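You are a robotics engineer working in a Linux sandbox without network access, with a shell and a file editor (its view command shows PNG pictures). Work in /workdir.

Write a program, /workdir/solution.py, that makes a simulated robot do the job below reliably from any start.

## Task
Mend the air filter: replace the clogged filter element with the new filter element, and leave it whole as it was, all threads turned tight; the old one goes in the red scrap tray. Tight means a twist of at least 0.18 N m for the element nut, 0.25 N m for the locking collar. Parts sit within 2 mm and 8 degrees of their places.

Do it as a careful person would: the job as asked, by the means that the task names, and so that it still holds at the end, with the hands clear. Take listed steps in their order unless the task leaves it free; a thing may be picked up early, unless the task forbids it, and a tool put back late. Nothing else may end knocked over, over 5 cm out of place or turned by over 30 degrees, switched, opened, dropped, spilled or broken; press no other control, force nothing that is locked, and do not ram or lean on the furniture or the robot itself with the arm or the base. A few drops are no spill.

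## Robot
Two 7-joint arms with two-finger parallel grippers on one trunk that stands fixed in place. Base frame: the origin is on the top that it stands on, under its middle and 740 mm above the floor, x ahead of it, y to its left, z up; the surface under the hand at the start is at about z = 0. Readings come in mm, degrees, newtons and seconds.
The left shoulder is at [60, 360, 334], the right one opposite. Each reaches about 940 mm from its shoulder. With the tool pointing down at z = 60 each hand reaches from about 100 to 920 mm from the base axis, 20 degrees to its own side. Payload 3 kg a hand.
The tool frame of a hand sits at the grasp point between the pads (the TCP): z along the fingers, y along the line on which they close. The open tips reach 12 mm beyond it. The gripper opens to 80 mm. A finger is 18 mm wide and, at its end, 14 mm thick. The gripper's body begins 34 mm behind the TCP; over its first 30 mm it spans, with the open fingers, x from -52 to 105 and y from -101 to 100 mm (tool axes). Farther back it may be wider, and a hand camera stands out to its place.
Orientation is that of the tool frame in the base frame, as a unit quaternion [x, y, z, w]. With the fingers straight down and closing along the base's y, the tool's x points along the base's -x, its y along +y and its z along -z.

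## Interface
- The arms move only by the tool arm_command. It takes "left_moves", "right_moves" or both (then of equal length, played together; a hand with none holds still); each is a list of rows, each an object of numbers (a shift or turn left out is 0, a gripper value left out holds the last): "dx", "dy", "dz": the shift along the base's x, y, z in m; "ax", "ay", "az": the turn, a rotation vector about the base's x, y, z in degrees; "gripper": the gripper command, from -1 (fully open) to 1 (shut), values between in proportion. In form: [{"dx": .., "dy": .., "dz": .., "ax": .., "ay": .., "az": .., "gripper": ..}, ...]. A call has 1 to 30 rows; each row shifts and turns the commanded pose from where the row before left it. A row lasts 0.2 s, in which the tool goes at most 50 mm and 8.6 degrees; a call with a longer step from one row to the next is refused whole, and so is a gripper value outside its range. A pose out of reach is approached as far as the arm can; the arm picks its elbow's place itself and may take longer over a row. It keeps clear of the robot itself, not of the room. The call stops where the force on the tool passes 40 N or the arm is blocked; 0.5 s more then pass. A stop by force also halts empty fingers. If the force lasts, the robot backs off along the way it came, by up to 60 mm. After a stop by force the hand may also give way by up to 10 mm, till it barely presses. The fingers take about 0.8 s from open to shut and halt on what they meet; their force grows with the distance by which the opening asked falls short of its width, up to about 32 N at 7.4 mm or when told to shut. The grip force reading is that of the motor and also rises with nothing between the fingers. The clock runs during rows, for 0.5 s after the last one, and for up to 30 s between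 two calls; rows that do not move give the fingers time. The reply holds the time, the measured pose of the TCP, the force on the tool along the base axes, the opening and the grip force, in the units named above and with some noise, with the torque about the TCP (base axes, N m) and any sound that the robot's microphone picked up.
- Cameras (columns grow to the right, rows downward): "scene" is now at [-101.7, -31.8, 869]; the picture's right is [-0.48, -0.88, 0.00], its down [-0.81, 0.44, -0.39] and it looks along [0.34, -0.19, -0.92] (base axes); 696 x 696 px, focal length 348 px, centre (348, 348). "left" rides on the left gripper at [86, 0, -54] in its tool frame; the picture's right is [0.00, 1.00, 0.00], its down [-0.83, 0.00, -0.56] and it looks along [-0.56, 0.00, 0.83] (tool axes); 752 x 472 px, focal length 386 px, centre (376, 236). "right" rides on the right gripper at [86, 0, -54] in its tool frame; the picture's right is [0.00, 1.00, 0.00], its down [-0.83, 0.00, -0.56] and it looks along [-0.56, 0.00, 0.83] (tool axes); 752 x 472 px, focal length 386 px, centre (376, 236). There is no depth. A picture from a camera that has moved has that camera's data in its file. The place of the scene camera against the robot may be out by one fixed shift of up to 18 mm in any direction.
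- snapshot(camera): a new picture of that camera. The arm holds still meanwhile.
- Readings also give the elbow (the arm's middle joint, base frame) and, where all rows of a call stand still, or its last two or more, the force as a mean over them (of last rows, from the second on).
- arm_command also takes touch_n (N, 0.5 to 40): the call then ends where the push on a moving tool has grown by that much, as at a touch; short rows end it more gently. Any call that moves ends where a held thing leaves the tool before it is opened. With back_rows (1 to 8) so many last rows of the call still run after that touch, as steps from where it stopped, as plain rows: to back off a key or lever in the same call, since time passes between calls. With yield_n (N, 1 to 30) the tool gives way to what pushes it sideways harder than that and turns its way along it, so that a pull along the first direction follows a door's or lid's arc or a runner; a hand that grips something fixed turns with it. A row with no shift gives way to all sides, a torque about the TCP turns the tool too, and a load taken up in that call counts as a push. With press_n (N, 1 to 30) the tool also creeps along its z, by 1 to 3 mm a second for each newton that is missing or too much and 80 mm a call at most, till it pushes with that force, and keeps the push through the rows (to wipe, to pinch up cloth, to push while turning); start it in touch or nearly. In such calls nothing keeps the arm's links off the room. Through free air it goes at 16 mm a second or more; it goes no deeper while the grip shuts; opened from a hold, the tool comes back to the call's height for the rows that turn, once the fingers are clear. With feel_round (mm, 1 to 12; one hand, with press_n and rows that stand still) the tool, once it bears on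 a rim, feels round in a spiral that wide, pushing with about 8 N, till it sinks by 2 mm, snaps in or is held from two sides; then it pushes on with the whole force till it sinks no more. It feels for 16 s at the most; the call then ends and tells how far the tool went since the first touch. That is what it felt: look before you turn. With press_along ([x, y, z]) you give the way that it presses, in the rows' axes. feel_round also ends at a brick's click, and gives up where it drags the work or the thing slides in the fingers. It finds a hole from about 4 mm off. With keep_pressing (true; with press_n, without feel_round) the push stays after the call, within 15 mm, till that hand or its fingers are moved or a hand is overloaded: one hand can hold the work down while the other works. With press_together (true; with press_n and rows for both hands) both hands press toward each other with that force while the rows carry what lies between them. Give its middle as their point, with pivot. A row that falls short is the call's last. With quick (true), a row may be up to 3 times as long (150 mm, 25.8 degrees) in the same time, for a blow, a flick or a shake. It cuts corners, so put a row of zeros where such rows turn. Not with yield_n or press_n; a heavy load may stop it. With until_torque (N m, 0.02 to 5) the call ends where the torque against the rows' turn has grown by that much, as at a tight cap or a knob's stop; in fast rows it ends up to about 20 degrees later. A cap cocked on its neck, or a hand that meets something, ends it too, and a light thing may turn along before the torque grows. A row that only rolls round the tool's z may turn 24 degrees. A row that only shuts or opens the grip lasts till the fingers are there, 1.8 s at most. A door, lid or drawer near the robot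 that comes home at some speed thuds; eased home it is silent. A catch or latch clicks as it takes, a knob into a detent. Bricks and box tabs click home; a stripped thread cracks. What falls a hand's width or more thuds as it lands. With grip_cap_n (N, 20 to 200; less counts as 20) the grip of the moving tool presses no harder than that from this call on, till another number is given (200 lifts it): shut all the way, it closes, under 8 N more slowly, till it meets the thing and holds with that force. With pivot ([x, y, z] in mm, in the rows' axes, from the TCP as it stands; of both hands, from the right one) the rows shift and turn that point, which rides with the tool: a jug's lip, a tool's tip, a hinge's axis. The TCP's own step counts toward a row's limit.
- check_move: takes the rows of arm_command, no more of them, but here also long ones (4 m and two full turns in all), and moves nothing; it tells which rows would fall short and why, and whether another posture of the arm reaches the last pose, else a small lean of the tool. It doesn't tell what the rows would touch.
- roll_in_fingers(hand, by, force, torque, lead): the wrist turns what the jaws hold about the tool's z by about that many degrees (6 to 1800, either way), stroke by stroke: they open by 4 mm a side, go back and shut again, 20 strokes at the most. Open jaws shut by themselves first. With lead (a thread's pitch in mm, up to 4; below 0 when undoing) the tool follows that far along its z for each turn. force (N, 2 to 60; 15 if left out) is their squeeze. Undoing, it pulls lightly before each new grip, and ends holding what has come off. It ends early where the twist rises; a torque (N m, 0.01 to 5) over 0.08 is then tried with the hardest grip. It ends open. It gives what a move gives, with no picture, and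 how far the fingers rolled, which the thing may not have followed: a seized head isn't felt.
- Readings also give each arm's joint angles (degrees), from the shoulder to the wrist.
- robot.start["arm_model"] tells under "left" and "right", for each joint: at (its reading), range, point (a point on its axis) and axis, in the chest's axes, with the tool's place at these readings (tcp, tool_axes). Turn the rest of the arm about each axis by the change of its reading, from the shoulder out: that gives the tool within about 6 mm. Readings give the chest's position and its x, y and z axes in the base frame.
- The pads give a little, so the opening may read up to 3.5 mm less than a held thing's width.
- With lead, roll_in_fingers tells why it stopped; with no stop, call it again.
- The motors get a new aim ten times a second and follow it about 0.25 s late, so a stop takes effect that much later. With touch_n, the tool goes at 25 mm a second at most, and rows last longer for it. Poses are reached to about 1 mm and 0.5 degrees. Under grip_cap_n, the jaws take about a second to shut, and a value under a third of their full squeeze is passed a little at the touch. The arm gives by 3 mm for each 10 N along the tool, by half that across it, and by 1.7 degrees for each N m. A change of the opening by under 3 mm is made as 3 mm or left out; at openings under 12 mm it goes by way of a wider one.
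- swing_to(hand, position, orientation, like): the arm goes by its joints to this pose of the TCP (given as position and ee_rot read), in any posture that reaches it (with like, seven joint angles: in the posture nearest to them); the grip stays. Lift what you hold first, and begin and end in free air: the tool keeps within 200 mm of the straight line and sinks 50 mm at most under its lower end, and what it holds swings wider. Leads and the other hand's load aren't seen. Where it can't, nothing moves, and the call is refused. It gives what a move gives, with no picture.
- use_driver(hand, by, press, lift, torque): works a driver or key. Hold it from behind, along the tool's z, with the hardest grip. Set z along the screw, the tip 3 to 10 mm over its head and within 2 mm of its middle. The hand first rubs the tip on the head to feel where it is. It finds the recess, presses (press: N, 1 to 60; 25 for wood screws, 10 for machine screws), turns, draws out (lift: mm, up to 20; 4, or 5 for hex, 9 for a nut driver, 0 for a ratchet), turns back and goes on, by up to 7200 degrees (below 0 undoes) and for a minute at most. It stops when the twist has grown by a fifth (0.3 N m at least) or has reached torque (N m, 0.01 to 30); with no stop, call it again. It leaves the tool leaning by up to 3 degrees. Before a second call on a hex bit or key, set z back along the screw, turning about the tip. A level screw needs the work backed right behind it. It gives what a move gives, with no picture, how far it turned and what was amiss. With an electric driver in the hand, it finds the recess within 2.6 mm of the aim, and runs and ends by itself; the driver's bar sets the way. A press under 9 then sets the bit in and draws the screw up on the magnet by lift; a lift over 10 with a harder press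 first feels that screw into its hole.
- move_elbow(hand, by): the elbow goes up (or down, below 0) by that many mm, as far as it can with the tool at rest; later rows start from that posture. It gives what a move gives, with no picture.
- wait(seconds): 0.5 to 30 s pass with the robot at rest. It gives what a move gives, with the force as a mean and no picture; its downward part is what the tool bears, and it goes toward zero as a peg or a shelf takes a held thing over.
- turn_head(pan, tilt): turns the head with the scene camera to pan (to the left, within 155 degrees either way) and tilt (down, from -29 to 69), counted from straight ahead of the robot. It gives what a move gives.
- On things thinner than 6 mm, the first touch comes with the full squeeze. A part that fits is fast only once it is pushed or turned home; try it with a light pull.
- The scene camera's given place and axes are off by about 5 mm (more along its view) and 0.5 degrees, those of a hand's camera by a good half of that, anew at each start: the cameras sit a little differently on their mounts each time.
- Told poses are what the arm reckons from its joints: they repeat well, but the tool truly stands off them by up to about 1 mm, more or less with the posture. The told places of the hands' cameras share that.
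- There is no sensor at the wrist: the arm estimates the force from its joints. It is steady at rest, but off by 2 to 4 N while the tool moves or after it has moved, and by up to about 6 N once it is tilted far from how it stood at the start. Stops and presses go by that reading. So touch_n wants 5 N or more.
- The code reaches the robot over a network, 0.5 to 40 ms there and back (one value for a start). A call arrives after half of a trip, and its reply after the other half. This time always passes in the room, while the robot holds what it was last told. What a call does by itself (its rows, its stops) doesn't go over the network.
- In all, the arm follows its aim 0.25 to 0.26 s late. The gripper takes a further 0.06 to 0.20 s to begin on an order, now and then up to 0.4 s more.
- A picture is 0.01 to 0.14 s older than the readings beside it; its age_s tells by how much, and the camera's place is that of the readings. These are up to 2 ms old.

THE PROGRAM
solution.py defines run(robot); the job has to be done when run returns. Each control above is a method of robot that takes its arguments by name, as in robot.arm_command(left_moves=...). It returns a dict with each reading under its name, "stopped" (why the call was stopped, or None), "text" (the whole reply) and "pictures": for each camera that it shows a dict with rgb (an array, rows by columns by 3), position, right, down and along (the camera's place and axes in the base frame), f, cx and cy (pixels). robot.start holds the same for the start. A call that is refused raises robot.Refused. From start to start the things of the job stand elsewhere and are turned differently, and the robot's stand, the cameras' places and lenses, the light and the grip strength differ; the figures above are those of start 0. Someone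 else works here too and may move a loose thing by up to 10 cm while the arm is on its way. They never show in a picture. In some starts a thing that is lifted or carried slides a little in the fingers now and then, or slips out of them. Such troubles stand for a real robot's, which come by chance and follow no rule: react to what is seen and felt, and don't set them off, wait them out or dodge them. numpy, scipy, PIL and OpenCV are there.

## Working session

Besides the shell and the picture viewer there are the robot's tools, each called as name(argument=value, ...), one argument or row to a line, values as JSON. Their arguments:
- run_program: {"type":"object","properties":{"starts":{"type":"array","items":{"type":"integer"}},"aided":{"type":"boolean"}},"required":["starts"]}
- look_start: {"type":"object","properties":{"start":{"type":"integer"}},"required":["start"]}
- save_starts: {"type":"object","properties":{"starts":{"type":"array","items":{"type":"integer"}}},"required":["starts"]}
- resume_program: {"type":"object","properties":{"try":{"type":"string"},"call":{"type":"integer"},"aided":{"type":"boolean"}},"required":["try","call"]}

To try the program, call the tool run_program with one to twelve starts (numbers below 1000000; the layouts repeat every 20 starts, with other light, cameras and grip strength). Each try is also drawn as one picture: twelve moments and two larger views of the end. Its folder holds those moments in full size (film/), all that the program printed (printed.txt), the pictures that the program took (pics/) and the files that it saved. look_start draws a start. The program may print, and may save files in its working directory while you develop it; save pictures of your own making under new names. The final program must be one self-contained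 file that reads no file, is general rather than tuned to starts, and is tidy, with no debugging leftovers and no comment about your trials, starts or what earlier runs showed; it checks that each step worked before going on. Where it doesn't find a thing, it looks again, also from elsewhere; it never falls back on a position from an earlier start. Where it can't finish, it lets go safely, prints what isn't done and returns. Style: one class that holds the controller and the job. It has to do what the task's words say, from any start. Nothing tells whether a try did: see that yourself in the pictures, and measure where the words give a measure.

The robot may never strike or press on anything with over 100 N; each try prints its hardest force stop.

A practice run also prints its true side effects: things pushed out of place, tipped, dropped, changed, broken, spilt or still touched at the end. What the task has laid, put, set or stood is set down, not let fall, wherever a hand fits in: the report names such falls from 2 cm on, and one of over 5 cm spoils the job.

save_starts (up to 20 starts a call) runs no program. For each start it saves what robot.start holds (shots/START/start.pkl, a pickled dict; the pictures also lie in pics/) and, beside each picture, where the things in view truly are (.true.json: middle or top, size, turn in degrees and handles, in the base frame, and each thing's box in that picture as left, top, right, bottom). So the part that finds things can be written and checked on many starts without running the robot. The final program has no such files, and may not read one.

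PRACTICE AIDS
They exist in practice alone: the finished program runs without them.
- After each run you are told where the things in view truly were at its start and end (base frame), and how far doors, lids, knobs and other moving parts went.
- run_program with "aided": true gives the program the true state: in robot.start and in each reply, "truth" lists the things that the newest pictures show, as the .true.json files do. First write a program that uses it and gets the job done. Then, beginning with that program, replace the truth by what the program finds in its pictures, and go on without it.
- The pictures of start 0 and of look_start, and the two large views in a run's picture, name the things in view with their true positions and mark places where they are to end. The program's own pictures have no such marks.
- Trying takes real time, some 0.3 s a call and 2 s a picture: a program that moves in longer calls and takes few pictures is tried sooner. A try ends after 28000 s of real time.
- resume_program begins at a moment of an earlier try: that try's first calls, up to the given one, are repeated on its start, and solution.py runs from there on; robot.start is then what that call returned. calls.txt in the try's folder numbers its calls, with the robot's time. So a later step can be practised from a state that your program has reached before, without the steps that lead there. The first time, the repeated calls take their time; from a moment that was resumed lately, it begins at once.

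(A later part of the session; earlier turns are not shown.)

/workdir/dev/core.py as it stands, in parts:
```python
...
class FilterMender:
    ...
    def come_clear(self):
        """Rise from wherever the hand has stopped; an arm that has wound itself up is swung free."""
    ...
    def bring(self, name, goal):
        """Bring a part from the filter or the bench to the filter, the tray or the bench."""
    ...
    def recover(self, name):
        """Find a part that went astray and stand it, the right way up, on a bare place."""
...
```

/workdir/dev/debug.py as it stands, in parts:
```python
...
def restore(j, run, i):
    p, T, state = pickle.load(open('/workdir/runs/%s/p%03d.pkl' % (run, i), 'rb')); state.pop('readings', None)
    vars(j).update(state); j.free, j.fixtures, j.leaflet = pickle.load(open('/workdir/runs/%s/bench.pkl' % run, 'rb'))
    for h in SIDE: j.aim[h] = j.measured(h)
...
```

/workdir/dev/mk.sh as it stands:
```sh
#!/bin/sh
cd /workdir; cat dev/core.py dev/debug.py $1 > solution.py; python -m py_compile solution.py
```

```bash
cd /workdir && sed -n 830,1230p dev/core.py
```

```text
            raise RuntimeError('the %s did not go down over the stud' % name)
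        if name == 'nut':
            self.start_nut()
        if name == 'bowl':
            self.bowl_turn += release[3] - yaw
        self.let_go()
        if not self.seated(self.snapshot(), name):
            raise RuntimeError('the %s does not sit in its place' % name)
        self.fitted.append(name)
        del self.places[name]

    def persist(self, work, remedy):
        """Do the work; after a mishap, free the hand, apply the remedy and do it again."""
        failed = False
        while True:
            try:
                if failed:
                    self.empty_hand()
                    remedy()
                return work()
            except RuntimeError as mishap:
                if not self.retries:
                    raise
                print('Trying again: %s.' % mishap)
                self.retries -= 1
                failed = True

    def bring(self, name, goal):
        """Bring a part from the filter or the bench to the filter, the tray or the bench."""
        def work():
            if goal == ('filter' if name in self.fitted else 'bench'):
                return
            if name == 'bowl' and name in self.fitted and 'collar' not in self.loose:
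                self.turn_collar(self.undo)
            self.take(name, self.approach(name, goal))
            if goal == 'filter':
                self.fit(name)
                return
            self.set_down(name, goal)
            view, seen = self.look()
            if name not in seen or goal == 'tray' and not self.in_tray(view, self.places[name]):
                raise RuntimeError('the %s is not where it was set down' % name)

        def remedy():
            if name in self.fitted:
                self.use('left')
                self.grip(80)
                if self.seated(self.lookout(pose(raised(self.axis, 215), self.middle_yaw(self.axis)))[0], name):
                    return
                self.fitted.remove(name)
            self.recover(name)
        self.persist(work, remedy)

    def empty_hand(self):
        """Set down whatever is still held, and rise."""
        name = self.held
        self.call('wait', seconds=1.0)
        if name and self.holds(name) and name not in self.fitted:
            self.come_clear()
            self.set_down(name, 'bench')
        else:
            self.held = None
            self.grip(min(80, max(50, self.readings[self.hand + '_grip_width'] + 15)))
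        self.come_clear()

    # ------------------------------------------------------------------ parts that went astray

    def search(self, name):
        """Find a part on the stud or on the bench; gives the middle and the axis of its mark."""
        self.come_clear()
        self.use('left')
        self.grip(80)
        decoys = []
        for view in self.sweep(self.places.get(name, self.axis)):
            on_stud = max((self.match(view, name, raised(self.axis, z), 4)
                           for z in range(PARTS[name].seat, STUD_TOP + 5, 6)), key=lambda entry: entry[1])
            guesses = [(raised(place, np.mean(PARTS[name].mark[1:])), None)
                       for place, _ in [on_stud] * bool(on_stud[1] > 0.35) + self.spot(view, name, 0.15)]
            if name == 'bowl':
                guesses.extend(self.spot_toppled(view))
            for guess, axis in guesses:
                if all(np.linalg.norm(guess - decoy) > 20 for decoy in decoys):
                    found = self.inspect(name, guess)
                    if found and (name != 'bowl' or (found[0][2] > 50) == (axis is None)):
                        return found if axis is None else (found[0] + 2.5 * axis, axis)
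                    decoys.append(guess)
        raise RuntimeError('the %s was not found' % name)

    def inspect(self, name, guess):
        """See what is there from all sides; gives its middle and axis if it has the part's shape."""
        points, views = self.obstacles(name), []
        for yaw in self.middle_yaw(guess) + np.array([135, 45, -45, -135]):
            for height in (115, 210, 320):
                goal = self.viewpoint(raised(guess, height) - min(0.8 * height, 180) * heading(yaw), yaw, 0)
                if self.clearance(goal, 80, points) > 20 and self.reachable(*self.route(goal), goal):
                    self.go(*self.route(goal), goal)
                    views.append(self.snapshot())
                    break
        return self.fit_cylinder(name, guess, views)

    @staticmethod
    def fit_cylinder(name, guess, views):
        """Lay the part's mark between the planes that graze its colour in these pictures."""
        radius, bottom, top = PARTS[name].mark
        ways, normals, offsets = heading(np.arange(0, 360, 15))[:, :2], [], []
        for view in views:
            pixel, scale = project(view, guess), view.focal / np.linalg.norm(guess - view.eye)
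            mask = cv2.morphologyEx(view.charts[PARTS[name].colour], cv2.MORPH_CLOSE, disc(2)) > 0.4
            near = [blob for blob in blobs(mask) if cv2.pointPolygonTest(blob, pixel, True) > -12 * scale
                    and 8 < cv2.minEnclosingCircle(blob)[1] / scale + 4 < 45]
            if near:
                reach = ((max(near, key=cv2.contourArea)[:, 0] - view.centre) @ ways.T).max(0) + 0.3
                planes = np.c_[ways, -reach / view.focal] @ view.axes
                normals.append(planes / np.linalg.norm(planes, axis=1, keepdims=True))
                offsets.append(normals[-1] @ view.eye)
        if len(normals) < 2:
            return None
        normals, offsets = np.vstack(normals), np.concatenate(offsets)
        leans, azimuths = (angles.ravel() for angles in np.mgrid[0:91:5, 0:360:5])
        axes = heading(azimuths) * np.sin(np.radians(leans))[:, None] + UP * np.cos(np.radians(leans))[:, None]
        cosines = np.abs(axes @ normals.T)
        targets = offsets - cosines * (top - bottom) / 2 - radius * np.sqrt(1 - np.minimum(cosines, 1) ** 2)
        weights = np.ones_like(targets)
        for _ in range(8):
            middles = np.linalg.solve(np.einsum('an,ni,nj->aij', weights, normals, normals),
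                                      ((weights * targets) @ normals)[..., None])[..., 0]
            weights = 1 / (1 + (middles @ normals.T - targets) ** 2)
        best = weights.mean(1).argmax()
        if weights[best].mean() < 0.55 or middles[best][2] < -2:
            return None
        return middles[best], UP if leans[best] < 20 or name == 'bowl' else axes[best]

    def upside_down(self, name, place):
        return name == 'nut' and place[2] < -2.5

    def grasps(self, name, middle, axis):
        """Ways to take a part as it lies: their rank, the pose, and the tilt that turns the part most upright."""
        part = PARTS[name]
        _, bottom, top = part.mark
        floor = middle[2] - (top - bottom) / 2 * abs(axis[2]) - part.width / 2 * np.hypot(*axis[:2])
        point = middle + min(part.grip - (bottom + top) / 2, (top - bottom) / 2 + 1.5) * axis
        yaws = np.degrees(np.arctan2(axis[1], axis[0])) + np.arange(-450, 451, 15)
        yaws = [yaw for yaw in yaws if abs(yaw - self.middle_yaw(point)) < 155]
        for tilt in (-20, -10, 0, 15, 30, 45):
            tips = 12 * np.cos(np.radians(tilt)) + 9 * abs(np.sin(np.radians(tilt)))
            for rank, grasp in self.postures(name, at_height(point, max(point[2], floor + tips + 1.5)), tilt, yaws):
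                lean = np.degrees(np.arctan2(axis @ heading(grasp[3]), axis[2]))
                askew = np.degrees(np.arcsin(abs(axis @ heading(grasp[3] + 90))))
                level = np.clip(tilt - lean, -66 if name == 'bowl' else -25, 50)
                left = abs(tilt - lean - level)
                if askew < 35 and left < 80:
                    yield min(rank, 12) - (left + askew) / 2 - max(abs(tilt), abs(level)) / 10, grasp, level

    def pick_up(self, name, middle, axis):
        """Take a part as it lies, in such a way that the hand can turn it upright."""
        ends = (axis, -axis) if axis[2] < 0.3 and name != 'bowl' else (axis,)
        for hand in SIDE:
            self.use(hand)
            options = [option for end in ends for option in self.grasps(name, middle, end)]
            for rank, grasp, level in sorted(options, key=lambda option: -option[0]):
                if self.first_reachable([(rank, grasp)]) is not None:
                    self.missed.append(grasp)
                    self.grip(PARTS[name].width + 22)
                    self.go(*self.route(grasp))
                    self.settle(raised(grasp, 30))
                    self.take(name, grasp)
                    self.level = level
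                    return True
        return False

    def turn_over(self, name):
        """Pass the held part to the other hand, which takes it from its far side."""
        def way(gap):
            side = SIDE[self.hand]
            return [pose([400, 20 + 110 * side, 400], 55 * side), pose([390, 20 + 100 * side, 360], 80 * side, 45),
                    np.array([390, 20 + 70 * side, 350, 90 * side, 45, 90]),
                    np.array([390, 20 + gap * side, 350, 90 * side, 45, 90])]
        part, giver, taker = PARTS[name], self.hand, OTHER[self.hand]
        out = []
        try:
            for self.hand, gap in ((giver, 0), (taker, 2 * part.grip - part.height + 20)):
                if self.hand == taker:
                    self.grip(part.width + 22)
                self.go(self.route(self.aim[self.hand])[0], way(gap)[0])
                out.append(self.hand)
                self.go(*way(gap)[1:])
                self.settle(way(gap)[-1])
            self.move(way(2 * part.grip - part.height)[-1], step=4, touch_n=8)
            self.grip(0, grip_cap_n=part.squeeze)
            if not self.holds(name):
                self.grip(part.width + 22)
                raise RuntimeError('the other hand did not get the %s' % name)
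            self.hand = giver
            self.grip(part.width + 22)
            giver, taker = taker, giver
        finally:
            for self.hand in sorted(out, key=giver.__eq__):
                self.go(*way(0)[2::-1], step=30)
            self.use(giver)

    def recover(self, name):
        """Find a part that went astray and stand it, the right way up, on a bare place."""
        part = PARTS[name]
        for _ in range(6):
            middle, axis = self.search(name)
            place = raised(middle, -np.mean(part.mark[1:]))
            if axis[2] == 1 and apart(place, self.axis) < 4 and -3 < place[2] - part.seat < (9 if name == 'nut' else 5):
                self.fitted.append(name)
                self.places.pop(name, None)
                return
            self.places[name] = at_height(place, 0)
            parked = axis[2] == 1 and (name == 'bowl' or apart(place, self.parked.get(name, self.axis)) < 18)
            if parked and not self.upside_down(name, place):
                return
            if not self.pick_up(name, middle, axis):
                if apart(self.places.get('bowl', self.axis), place) > 150 or 'bowl' in self.fitted:
                    raise RuntimeError('no hand gets at the %s' % name)
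                self.awkward.append(self.places['bowl'])
                self.take('bowl', self.approach('bowl', 'bench'))
                self.set_down('bowl', 'bench')
                continue
            if parked:
                self.turn_over(name)
            self.set_down(name, 'bench')
        raise RuntimeError('the %s does not stay upright' % name)

    # ------------------------------------------------------------------ threads

    def nut_arc(self):
        middle = self.middle_yaw(self.axis)
        return middle - NUT_SWING / 2, middle + NUT_SWING / 2

    def astride(self, name, yaw, undone):
        """The hand on the nut or the collar, when that is so many degrees from tight."""
        thread = THREADS[name]
        z = thread.grip + np.clip(undone, 0, thread.length) / 360 * thread.pitch
        return self.beside(yaw, z, 3) if name == 'collar' else pose(raised(self.axis, z), yaw)

    def stroke(self, name, start, end, **options):
        """Take a new hold and turn; gives the angle, and whether the hand went the whole way."""
        width, undone = THREADS[name].width, self.undone[name]
        self.grip(width + 14)
        self.go(*[self.astride(name, yaw, undone) for yaw in np.linspace(self.aim[self.hand][3], start, 3)[1:]])
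        if name == 'collar':
            self.raise_elbow()
        self.settle(self.astride(name, start, undone))
        if abs(self.grip(0, grip_cap_n=200) - width) > 4:
            raise RuntimeError('the fingers did not close on the %s' % name)
        arrived = self.move(*[self.astride(name, yaw, undone + yaw - start)
                              for yaw in np.linspace(start, end, 3)[1:]], **options)
        angle = self.measured()[3] - start
        self.undone[name] += angle
        return abs(angle), arrived

    def comes_up(self):
        """Try the held part with a light, lasting pull; if it comes, the hand stays up."""
        before = self.measured()[2]
        goal = at_height(self.aim[self.hand], before + 3.5)
        rows = self.rows([goal], 1, 1)
        self.command(rows + [{}] * 4)
        if self.measured()[2] > before + 2:
            self.aim[self.hand] = goal
            return True
        self.command([{'dz': -row['dz']} for row in rows])
        return False

    def undo(self, name, low, high):
        """Turn till it is free of its thread; it is then still held."""
        length = THREADS[name].length
        limit = self.undone[name] + 2 * length
        while self.undone[name] < limit:
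            if not self.stroke(name, low, high)[1]:
                raise RuntimeError('the %s does not turn' % name)
            here = self.aim[self.hand]
            if self.undone[name] > length - 30 and self.comes_up():
                if name == 'collar':
                    self.go(raised(here, 1), step=1)
                self.undone[name] = length
                self.loose.add(name)
                return
        raise RuntimeError('the %s does not come off' % name)

    def start_nut(self):
        """Turn the held nut onto the stud, and feel that it has caught."""
        self.go(self.aim[self.hand] - [0, 0, 1.5, NUT_SWING, 0, 0])
        if not self.holds('nut') or self.comes_up():
            raise RuntimeError('the nut did not take its thread')
        self.undone['nut'] = THREADS['nut'].length - NUT_SWING

    def tighten(self, name, low, high):
        """Turn till three strokes in a row have ended at the twist."""
        thread, stops = THREADS[name], 0
        limit = self.undone[name] - thread.length - 900
        while stops < 3 and self.undone[name] > limit:
            near = self.undone[name] < high - low + 100
            angle, arrived = self.stroke(name, high, low, turn=3.9 if near else 8.2, until_torque=thread.twist)
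            stops = 0 if arrived else stops + 1 if angle < 40 else 1
        if stops < 3 or self.undone[name] > 400:
            self.undone[name] = thread.length
            raise RuntimeError('the %s did not run down and come tight' % name)
        self.undone[name] = 0

    def tighten_nut(self):
        low, high = self.nut_arc()
        self.go(self.astride('nut', low, self.undone['nut']), step=8)
        try:
            self.tighten('nut', low, high)
        finally:
            self.grip(45)
            self.go(raised(self.aim[self.hand], 30), step=15)

    def beside(self, yaw, z, gap):
        """The level hand astride the filter."""
        return pose(raised(self.axis, z) + gap * heading(yaw), yaw, COLLAR_TILT)

    def way_in(self, yaw):
        return [pose(raised(self.axis, 290)), self.beside(50 * SIDE[self.hand], 240, 10),
                self.beside(yaw, 200, 10), self.beside(yaw, THREADS['collar'].grip + 2, 8)]

    def collar_arc(self):
        """Choose the hand for the collar, and the yaws between which it has room to swing."""
        def widest(yaws):
            runs = np.split(np.sort(yaws), np.flatnonzero(np.diff(np.sort(yaws)) > 5) + 1)
            return max(runs, key=len)
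        for hand, least_room, least_swing in (('left', 10, 30), ('left', 4, 20), ('right', 10, 25), ('left', 0, 15),
                                              ('right', -3, 20), ('left', -8, 10), ('right', -8, 10)):
            working, self.hand, side = self.hand, hand, SIDE[hand]
            points = self.obstacles(housing=False)
            yaws = widest([yaw for yaw in side * np.arange(25, 111, 5)
                           if self.clearance(self.astride('collar', yaw, 0), 80, points) > least_room])
            self.hand = working
            if 5 * (len(yaws) - 1) < least_swing:
                continue
            self.use(hand)
            self.go(*self.route(pose(raised(self.axis, 290))))
            yaws = widest([yaw for yaw in yaws if self.reachable(*self.way_in(yaw + 4 * side))])
            if 5 * (len(yaws) - 1) >= least_swing:
                return yaws[0], yaws[-1]
        raise RuntimeError('no hand has room at the collar')

    def turn_collar(self, work):
        """Take a level hand to the collar, do the work there, and take it out again."""
        self.grip(80)
        self.lookout(pose(raised(self.axis, 300), self.aim[self.hand][3]))
        low, high = self.collar_arc()
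        if self.hand not in self.axes:
            self.calibrate(self.axis)
        way = self.way_in(5 * round((low + high) / 10))
        self.grip(80)
        self.go(*self.route(way[0]), *way[1:3])
        try:
            self.go(way[3], step=20)
            self.raise_elbow()
            work('collar', low, high)
        finally:
            self.grip(80)
            self.go(self.astride('collar', way[3][3], 360))
            self.raise_elbow()
            self.go(at_height(way[3], 90), *way[2::-1], step=30)

    # ------------------------------------------------------------------ the job

    def fasten(self, name):
        """Put on the nut or the bowl and turn its thread tight; if that fails, seat it anew."""
        def work():
            self.bring(name, 'filter')
            if name == 'nut':
                self.tighten_nut()
            else:
                self.turn_collar(self.tighten)
        self.persist(work, lambda: self.bring(name, 'bench'))

    def mend(self):
        steps = [('look over the bench', self.survey, ())]
        steps += [('take off the ' + name, self.bring, (name, 'bench')) for name in ('bowl', 'nut', 'baffle', 'seal')]
        steps += [('put the old element in the tray', self.bring, ('old element', 'tray'))]
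        steps += [('fit the ' + name, self.bring, (name, 'filter')) for name in ('new element', 'seal', 'baffle')]
        steps += [('fit and tighten the nut', self.fasten, ('nut',)),
                  ('fit the bowl and tighten the collar', self.fasten, ('bowl',))]
        for index, (_, step, arguments) in enumerate(steps):
            try:
                step(*arguments)
            except (RuntimeError, self.robot.Refused) as mishap:
                print('Stopped: %s. Not done: %s.' % (mishap, ', '.join(s[0] for s in steps[index:])))
                try:
                    self.empty_hand()
                except (RuntimeError, self.robot.Refused) as mishap:
                    print('The hand is not clear: %s.' % mishap)
                return
        print('The filter is mended.')


def run(robot):
    FilterMender(robot).mend()
```

```bash
cd /workdir && cat dev/debug.py dev/x6.py dev/f.sh dev/ed.py; ls runs | tail -20
```

```text
# ======================================================================== development only
import pickle, time, traceback, functools
np.set_printoptions(precision=1, suppress=True, linewidth=220)
TRUE = {'bowl': 'clear filter bowl', 'nut': 'element nut', 'baffle': 'baffle disc', 'seal': 'element seal',
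        'old element': 'clogged filter element', 'new element': 'new filter element'}
SHORT = {v: k for k, v in TRUE.items()}; SHORT.update({'locking collar': 'collar', 'slotted guard': 'guard', 'red scrap tray': 'tray', 'filter leaflet': 'leaflet', 'swirl ring': 'swirl'})
LOG = open('log.txt', 'w', buffering=1)
class Spy:
    def __init__(s, robot):
        s._r = robot; s.start = robot.start; s.Refused = robot.Refused; s.n = 0; s.t = 0; s.pics = 0; s.T = {}; s.job = None; s.off = None; s.now = {}
        s.note(robot.start)
    def log(s, *a): print('%4d %6.1f' % (s.n, s.t), *a, file=LOG)
    def note(s, rep):
        j = s.job
        s.now = {SHORT[t['name']]: t for t in rep.get('truth', []) if t['name'] in SHORT}
        for n, t in s.now.items():
            o = s.T.get(n); s.T[n] = t
            mine = j and (j.held or getattr(j, 'busy', None) or ('nut' if 'nut' in j.fitted and 'bowl' not in j.fitted else None))
            if o and j and not (n == mine or (mine == 'bowl' and n in ('collar', 'guard')) or n == 'collar' and j.aim[j.hand][5] > 60):
                d = np.array(t['centre']) - o['centre']
                if (np.abs(d).max() > 3 or abs(t['tilt'] - o['tilt']) > 5) and n not in ('collar', 'guard'): s.log('   !! MOVED', n, o['centre'], '->', t['centre'], 'tilt', t['tilt'], 'yaw', o['yaw'], t['yaw'])
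        if j and j.held and j.held in s.now and 'left_position' in rep:
            t = s.now[j.held]; R = Rotation.from_quat(rep[j.hand + '_ee_rot'])
            off = np.r_[R.inv().apply(np.array(t['centre']) - rep[j.hand + '_position']), t['tilt']]
            if s.off is None or np.abs(off - s.off)[:3].max() > 1.7 or abs(off - s.off)[3] > 2.5:
                s.log('   held' if s.off is None else '   !! SLID', j.held, off, 'tcp', np.array(rep[j.hand + '_position']), 'w', rep[j.hand + '_grip_width']); s.off = off
        if j and not j.held: s.off = None
    def __getattr__(s, name):
        f = getattr(s._r, name)
        def g(**k):
            s.n += 1
            rep = f(**k); s.t = rep.get('time', s.t)
            if name == 'check_move': return rep
            s.note(rep); j = s.job; h = j.hand
            if name == 'snapshot':
                p = dict(rep['pictures'][k['camera']]); cv2.imwrite('p%03d.png' % s.pics, p.pop('rgb')[..., ::-1])
                state = {k: v for k, v in vars(j).items() if k not in ('robot', 'readings', 'free', 'fixtures', 'leaflet')}
                state['readings'] = {k: v for k, v in j.readings.items() if k not in ('pictures', 'truth', 'arm_model')}
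                pickle.dump((p, s.now, state), open('p%03d.pkl' % s.pics, 'wb')); s.pics += 1
                return rep
            extra = [x for x in rep['text'].split('\n') if not x.startswith(('stops so', 'time', 'left_', 'right_', 'left joints', 'right joints', 'chest', 'head', 'stopped', 'hardest press')) and not (name == 'move_elbow' and 'out of reach' in x)]
            if rep['stopped'] or extra or name not in ('arm_command', 'move_elbow'):
                s.log('     ', name if name != 'arm_command' else '', {a: b for a, b in k.items() if 'moves' not in a and a != 'hand'}, 'p', np.array(rep[h + '_position']), 'F', rep[h + '_ft_force'], 'Tz', rep[h + '_torque'][2], 'w', rep[h + '_grip_width'],
                      (rep['stopped'] or '').replace('the force on the tool ', '')[:140].split('; the comm')[0], *[e[:160] for e in extra], *([s.now.get('nut', {}).get(k) for k in ('centre', 'yaw')] if 'roll' in name else []))
            return rep
        return g
def traced(name):
    f = getattr(FilterMender, name)
    @functools.wraps(f)
    def g(self, *a, **k):
        s = self.robot
        if name == 'take': self.busy = a[0]
        if name in ('bring', 'search', 'turn_collar', 'empty_hand', 'take', 'survey', 'turn_over'): s.log('>>', name, *[x for x in a if isinstance(x, (str, np.ndarray))], self.hand)
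        try: r = f(self, *a, **k)
        except RuntimeError as e:
            if not getattr(e, 'told', 0): s.log('   !! FAIL in', name, ':', e); e.told = 1
            raise
        finally:
            if name == 'bring': self.busy = None
        if name == 'look':
            out = []
            for n in r[1]:
                t = s.now.get(n); est = self.tray.mean(0) if n == 'tray' else self.places[n]
                out.append('%s %s' % (n, (est[:2] - t['centre'][:2]) if t else est[:2]))
            s.log('   look p%03d' % (s.pics - 1), self.aim[self.hand], '; '.join(out))
        elif name == 'calibrate': s.log('   calibrate', self.hand, self.axes[self.hand], np.round(self.mount[self.hand], 2).tolist(), 'true', s.T.get('collar', {}).get('centre'))
        elif name == 'map_bench':
            pickle.dump((self.free, self.fixtures, self.leaflet), open('bench.pkl', 'wb'))
            L = self.leaflet; t = s.T.get('leaflet')
            s.log('   leaflet', None if L is None else (L[0], L[L[:, 2] == 0][-1]), t and (t['centre'], t['yaw']), 'fixtures', len(self.fixtures), 'wall', self.wall)
        elif name in ('collar_arc', 'plan'): s.log('  ', name, self.hand, r)
        elif name in ('inspect',):
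            t = s.T.get(a[0], {}); s.log('   inspect', a[0], a[1], 'p%03d' % (s.pics - 1), r and (r[0], np.round(r[1], 2).tolist()), 'true', t.get('centre'), t.get('tilt'))
        elif name == 'pick_up': s.log('   pick_up', r, 'level', self.level)
        elif name == 'stroke':
            t = s.now.get(a[0], {})
            if not r[1] or a[0] == 'nut' or s.n % 7 == 0: s.log('   stroke', a[0], np.round(r[0]), r[1], 'undone %.0f' % self.undone[a[0]], 'F', self.readings[self.hand + '_ft_force'], 'yaw', t.get('yaw'), 'z', t.get('centre', [0] * 3)[2], 'elbow', np.round(self.readings[self.hand + '_elbow']))
        elif name in ('bring', 'turn_collar'):
            s.log('   done', {n: (t['centre'], t['yaw'], t['tilt']) for n, t in s.T.items() if n == (a[0] if name == 'bring' else 'collar')})
        return r
    setattr(FilterMender, name, g)
for _n in TRACE if 'TRACE' in globals() else ('bring', 'search', 'turn_collar', 'empty_hand', 'take', 'survey', 'look', 'calibrate', 'map_bench', 'collar_arc', 'plan', 'stroke', 'fit', 'set_down', 'approach', 'inspect', 'pick_up', 'turn_over', 'recover'):
    if hasattr(FilterMender, _n): traced(_n)
def restore(j, run, i):
    p, T, state = pickle.load(open('/workdir/runs/%s/p%03d.pkl' % (run, i), 'rb')); state.pop('readings', None)
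    vars(j).update(state); j.free, j.fixtures, j.leaflet = pickle.load(open('/workdir/runs/%s/bench.pkl' % run, 'rb'))
    for h in SIDE: j.aim[h] = j.measured(h)
def run(robot):
    s = Spy(robot); t0 = time.process_time()
    job = s.job = FilterMender(s)
    try: (experiment if 'experiment' in globals() else FilterMender.mend)(job)
    except Exception: s.log(traceback.format_exc()); print(traceback.format_exc()[-300:])
    s.log('END cpu %.0f' % (time.process_time() - t0), {n: (t['centre'], t['yaw'], t['tilt']) for n, t in s.T.items()})
# practice only: let go of held parts at random, to exercise the recovery
_plain = Spy.__getattr__
def _dropping(s, name):
    g = _plain(s, name)
    if name != 'arm_command': return g
    def h(**k):
        j = s.job; key = j.hand + '_moves'; rows = k[key]
        if 'rng' not in vars(s): s.rng = np.random.default_rng(int(abs(s.start['left_position'][0] * 10 + s.start['right_position'][1] * 1000))); s.drops = 0
        far = sum(np.linalg.norm([r.get(a, 0) for a in ('dx', 'dy', 'dz')]) for r in rows)
        if j.held and len(k) == 1 and far > 0.015 and j.aim[j.hand][5] < 60 and s.drops < 4 and s.rng.random() < DROP * (2 if far > 0.1 else 1):
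            i = int(s.rng.integers(len(rows))); rows = [dict(r) for r in rows[:i + 3]]; rows[i]['gripper'] = float(1 - (PARTS[j.held].width + 12) / 40)
            s.drops += 1; held, j.held = j.held, None; j.busy = held
            g(**{key: rows + [{}] * 2}); rep = g(**{key: [{'gripper': 1.0}]}); j.held = held
            s.log('   !! DROP', held, 'at', np.array(rep[j.hand + '_position']), 'w', rep[j.hand + '_grip_width'])
            return {**rep, 'stopped': 'the held thing left the tool'}
        return g(**k)
    return h
Spy.__getattr__ = _dropping
DROP = 0.06
#!/bin/sh
grep -v 'hardest press\|move_elbow' /workdir/runs/$1/log.txt | awk -v a=$2 -v b=$3 '$1>=a && $1<=b' | sed 's/stopped in row/row/; s/(left hand): changed by as much as was asked/touch/; s/(right hand): changed by as much as was asked/touch/; s/elbow \[.*//; s/  */ /g' | cut -c1-${4:-190}
import re
class Ed:
    def __init__(s,f='/workdir/dev/core.py'): s.f=f; s.s=open(f).read()
    def rep(s,a,b):
        assert s.s.count(a)==1,(s.s.count(a),a); s.s=s.s.replace(a,b)
    def method(s,name,text):
        """replace a whole method (text may hold several, or be empty)"""
        m=re.search(r'^(    @\w+\n)?    def %s\(.*?(?=^    def |^    @|^    # -----|^\n\ndef |\Z)'%name,s.s,re.S|re.M); assert m,name
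        tail='' if s.s[m.end():].startswith('\n\ndef') else '\n'
        s.s=s.s[:m.start()]+(text.strip('\n')+'\n'+tail if text else '')+s.s[m.end():]
    def save(s): open(s.f,'w').write(s.s)
035_start75
035_start77
035_start78
035_start79
036_start78
037_start78
038_start78
039_start60
039_start62
039_start81
039_start83
039_start85
039_start87
039_start88
039_start89
039_start90
039_start93
039_start96
039_start99
040_start85
```

```bash
cd /workdir && cat /tmp/x.py; sh dev/f.sh 039_start85 480 640 | head -60; cat runs/040_start85/log.txt | head -30
```

```text
def experiment(j):
    s=j.robot; restore(j,'039_start85',37); j.held=None
    R=j.readings; print(j.aim['left'],R['left_joint angles'],R['left_elbow'])
    for g in ([148,24,310,-75,0,-20],[98,24,310,0,0,0],[220,80,310,0,0,0],[370,-70,310,0,0,0],[300,0,330,-75,0,0]):
        w=j.route(np.array(g,float)); t=s.check_move(left_moves=j.rows(w,600,40))['text']; print(g,j.reachable(*w),t[:330].replace('\n',' | '))
    print(j.wall, wrist(j.aim['left']))
    j.go(at_height(j.aim['left'],300))
    goal=pose([380,60,380],-45)
    r=s.swing_to(hand='left',position=goal[:3].tolist(),orientation=attitude(goal).as_quat().tolist(),like=[45,-5,0,125,0,55,0]); print(r['text'][:700])
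 485 617.2 inspect new element [196.6 96.1 18. ] p035 (array([197.2, 93.9, 12.1]), [0.97, 0.26, 0.0]) true [197.0, 95.0, 11.0] 90
 490 627.4 >> take new element [208.8 97. 14.1 -15. 0. 0. ] left
 493 631.2 held new element [18.1 -0.7 2.9 90. ] tcp [208.7 97. 33.9] w 22.9
 493 631.2 pick_up True level -20.0
 496 634.3 !! SLID new element [17.7 0.6 2.7 70. ] tcp [163.9 56.5 174.5] w 22.9
 497 634.3 look p036 [164. 56. 175. -26.1 0. -20. ] tray [-1.5 0.2]; baffle [-0.4 -2.3]; old element [ 5.5 -9.7]
 519 636.9 look p037 [148. 24. 175. -75.3 0. -20. ] tray [0.1 2.8]; nut [-1.4 2.3]; baffle [-0.8 0.9]; seal [-0.9 1.7]
 522 643.1 {'touch_n': 6} p [148.1 24.1 26.2] F [1.8, 0.7, 0.4] Tz -0.03 w 22.3 row 14 touch
 523 644.0 !! SLID new element [20. -9.4 8.8 90. ] tcp [148.1 24.1 26.2] w 43.2
 524 645.1 >> search new element left
 552 646.2 !! FAIL in search : the new element was not found
 552 646.2 >> empty_hand left
 553 648.2 wait {'seconds': 1.0} p [147.9 24.1 59.6] F [3.0, -0.5, 0.9] Tz -0.32 w 80.0 
 555 651.8 >> search new element left
 583 652.7 !! FAIL in search : the new element was not found
 583 652.7 >> empty_hand left
 584 654.6 wait {'seconds': 1.0} p [148.6 24.4 213.5] F [-0.3, 2.4, 0.4] Tz -0.18 w 80.0 
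 586 656.3 >> search new element left
 614 657.2 !! FAIL in search : the new element was not found
 614 657.2 >> empty_hand left
 615 659.1 wait {'seconds': 1.0} p [148.7 24. 214.4] F [-0.6, 2.1, 1.0] Tz -0.14 w 80.0 
 617 660.8 >> search new element left
  11  652.6        {} p [148.7  24.1 213.5] F [-0.3, 2.4, 0.4] Tz -0.18 w 80.0  left hand out of reach, approached as far as the arm can: row 1 (row 1: joint 6, 7 at its end (1 is at the shoulder); short by 45.0 mm and 0.0 degrees)
  11  652.6 Traceback (most recent call last):
  File "solution.py", line 1300, in run
    try: (experiment if 'experiment' in globals() else FilterMender.mend)(job)
         ~~~~~~~~~~~~~~~~~~~~~~~~~~~~~~~~~~~~~~~~~~~~~~~~~~~~~~~~~~~~~~~~^^^^^
  File "solution.py", line 1309, in experiment
    j.go(at_height(j.aim['left'],300))
    ~~~~^^^^^^^^^^^^^^^^^^^^^^^^^^^^^^
  File "solution.py", line 211, in go
    raise RuntimeError('the %s hand did not get through' % self.hand)
RuntimeError: the left hand did not get through

  11  652.6 END cpu 0 {'new element': ([135.0, 37.0, 11.0], 16.0, 90), 'bowl': ([340.0, 200.0, 55.0], -96.0, 0), 'guard': ([339.0, 200.0, 44.0], -96.0, 0), 'nut': ([339.0, -42.0, 8.0], -112.0, 0), 'collar': ([339.0, 200.0, 9.0], -86.0, 0), 'tray': ([256.0, -153.0, 11.0], 81.0, 0), 'leaflet': ([525.0, -33.0, 133.0], -93.0, 0)}
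```

```bash
cd /workdir && cat > /tmp/x.py <<'EOF'
def experiment(j):
    s=j.robot; restore(j,'039_start85',37); j.held=None
    j.places['new element']=np.array([148.,24,0])
    R=j.readings; print(j.aim['left'],R['left_joint angles'],R['left_elbow'])
    j.come_clear()
    R=j.readings; print(j.aim['left'],R['left_joint angles'],R['left_elbow'])
    j.recover('new element')
    j.bring('new element','filter')
EOF
sh dev/mk.sh /tmp/x.py
```

```text
(no output)
```

resume_program(
  try="039_start85",
  call=555,
  aided=true,
)

```text
start 85: the program ran to its end; ended at 794 s after 149 calls; force stops 0; side effects: none; picture: runs/041_start85/film.png
truly, at the start (base frame, mm): new filter element middle [192.0, 12.0, 18.0], turned 13.0 degrees; clear filter bowl middle [280.0, 60.0, 111.0], turned -90.0 degrees; slotted guard middle [280.0, 60.0, 100.0], turned -90.0 degrees; element nut middle [280.0, 60.0, 129.0], turned -90.0 degrees; locking collar middle [280.0, 60.0, 58.0], turned -90.0 degrees; scrap top [256.0, -153.0, 4.0], turned 81.0 degrees; filter leaflet middle [525.0, -33.0, 133.0], turned -93.0 degrees; ribbed grip middle [398.0, 445.0, 54.0], turned -90.0 degrees
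truly, at the end (base frame, mm): swirl ring middle [280.0, 60.0, 66.0], turned -90.0 degrees; new filter element middle [280.0, 59.0, 88.0], turned 5.0 degrees; element seal middle [388.0, -89.0, 4.0], turned 90.0 degrees; baffle disc middle [195.0, -56.0, 4.0], turned 177.0 degrees; clear filter bowl middle [340.0, 200.0, 55.0], turned -96.0 degrees; slotted guard middle [339.0, 200.0, 44.0], turned -96.0 degrees; element nut middle [339.0, -42.0, 8.0], turned -112.0 degrees; locking collar middle [339.0, 200.0, 9.0], turned -86.0 degrees; clogged filter element middle [255.0, -155.0, 22.0], turned -105.0 degrees; scrap top [256.0, -153.0, 4.0], turned 81.0 degrees; red scrap tray middle [256.0, -153.0, 11.0], turned 81.0 degrees; filter leaflet middle [525.0, -33.0, 133.0], turned -93.0 degrees; exhaust ring middle [246.0, 441.0, 20.0], turned -90.0 degrees; fleece disc middle [322.0, 445.0, 30.0], turned -90.0 degrees
[148.7  24.1 213.6 -75.3  -0.1 -20.4] [-0.4, -24.9, 58.2, 152.1, -124.4, -33.0, 118.0] [-32.9, 288.9, 638.9]
[380.4  59.6 380.  -42.9  -0.   -0.3] [38.1, -21.0, 4.6, 133.5, 1.8, 67.2, -1.3] [27.1, 377.0, 659.1]
```

```bash
cd /workdir && sh dev/f.sh 041_start85 0 200 | head -70; grep -c leant runs/041_start85/log.txt
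```

```text
 1 652.5 {} p [148.7 24.1 213.5] F [-0.3, 2.4, 0.4] Tz -0.19 w 80.0 left hand out of reach, approached as far as the arm can: row 1 (row 1: joint 6, 7 at its end (1 is at the shoulder); shor
 3 656.2 swing_to {'position': [380.0, 60.0, 380.0], 'orientation': [0.3665012267242973, 0.9304175679820246, -2.2441727709574453e-17, 5.697164482498256e-17], 'like': [43, -15, 0, 125, 0, 60,
 3 656.2 >> search new element left
 9 659.6 look p000 [ 98. 24. 310. 0. 0. 0.] tray [-0.3 -4.2]; nut [ 1. -2.7]; baffle [ 0.9 -3.7]; seal [ 2.1 -3. ]
 21 673.4 inspect new element [133. 42.3 18. ] p004 (array([135.5, 36.3, 11.1]), [-0.26, 0.97, 0.0]) true [135.0, 37.0, 11.0] 90
 51 680.4 >> take new element [ 138.6 24.7 15.5 -225. 0. -20. ] left
 54 684.2 held new element [-17.8 -0.4 9.5 90. ] tcp [138.8 24.6 36. ] w 23.2
 54 684.2 pick_up True level 50.0
 63 688.2 !! SLID new element [-16.5 -0.3 9.7 20. ] tcp [ 490.7 -297.2 175.9] w 22.9
 65 689.6 look p005 [ 491.9 -296.3 175. -197.3 0. 50. ] 
 68 694.2 {'touch_n': 6} p [ 387.9 -264. 39.9] F [1.4, 4.9, 2.0] Tz -0.52 w 22.9 row 10 touch
 69 695.3 {'touch_n': 6} p [ 387.9 -264. 39.9] F [1.5, 5.6, 1.9] Tz -0.6 w 22.9 row 3 touch
 70 696.4 {'touch_n': 6} p [ 387.8 -264.1 39.9] F [1.3, 5.9, 1.9] Tz -0.66 w 22.9 row 3 touch
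 71 697.6 !! SLID new element [-32. -3. -4.4 0. ] tcp [ 387.8 -264. 39.8] w 42.9
 72 698.7 >> search new element left
 78 709.0 look p006 [ 338. -264. 310. 0. 0. 0.] nut [-0.4 -1.3]; seal [-0.9 -1.1]; new element [ 0.6 -0.7]
 90 720.9 inspect new element [ 366.6 -254.7 18. ] p010 (array([ 366.7, -253.9, 18.5]), [0.0, 0.0, 1.0]) true [366.0, -254.0, 18.0] 0
 95 730.6 >> take new element [ 366.7 -253.9 30.5 -15. 0. 0. ] left
 98 734.4 held new element [ 0.5 -0.8 12.5 0. ] tcp [ 366.7 -253.4 50.5] w 22.6
 98 734.4 pick_up True level 0.0
 102 737.1 look p011 [231.7 -50.2 175. 39.7 0. 0. ] tray [ 1.8 -3.3]; nut [ 1.5 -0.7]; baffle [-0.2 -1.9]; seal [ 3.1 -0.4]; old element [ 4. -3.6]
 105 741.8 {'touch_n': 6} p [243.6 -39.8 31.1] F [-0.4, 3.0, 3.3] Tz 0.02 w 22.6 row 12 touch
 107 743.8 >> search new element left
 113 750.0 look p012 [194. -40. 310. 0. 0. 0.] tray [ 0.6 -2.4]; bowl [-0.1 2. ]; nut [ 0.7 -0.6]; baffle [-0.3 -1.7]; seal [ 1.4 -0.4]; old element [ 5. -4.8]; new element [ 0.1 -0.6]
 125 762.9 inspect new element [243.1 -40.6 18. ] p016 (array([243.5, -39.7, 17.9]), [0.0, 0.0, 1.0]) true [243.0, -40.0, 18.0] 0
 125 762.9 >> bring new element filter left
 127 762.9 plan left [243.5 -39.7 30. 39.7 0. 0. ]
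 132 772.9 look p017 [204.3 -72.2 165. 39.7 0. 0. ] tray [ 1.2 -2. ]; nut [ 1.4 -0.9]; baffle [ 0.2 -1.4]; seal [ 2.6 -0.5]; old element [ 4.5 -2.3]; new element [ 0.6 -0. ]
 135 774.5 look p018 [243.5 -39.7 64. 39.7 0. 0. ] baffle [ 0.5 -1.6]; seal [ 6.9 -0.7]; new element [1.6 0. ]
 139 777.5 >> take new element [244.6 -40. 30. 39.7 0. 0. ] left
 142 781.9 held new element [ 1.2 -0.3 12.4 0. ] tcp [244.8 -40. 49.4] w 22.9
 146 791.7 {'touch_n': 7} p [281. 59.4 100.6] F [-1.7, 3.4, 2.3] Tz 0.0 w 22.9 row 29 touch
 149 793.7 done {'new element': ([280.0, 59.0, 88.0], 5.0, 0)}
 149 793.7 END cpu 3 {'swirl': ([280.0, 60.0, 66.0], -90.0, 0), 'new element': ([280.0, 59.0, 88.0], 5.0, 0), 'seal': ([388.0, -89.0, 4.0], 90.0, 0), 'baffle': ([195.0, -56.0, 4.0], 177.0, 0
0
```

```bash
cd /workdir && cp dev/core.py dev/core_v4.py && sh dev/mk.sh
```

```text
(no output)
```

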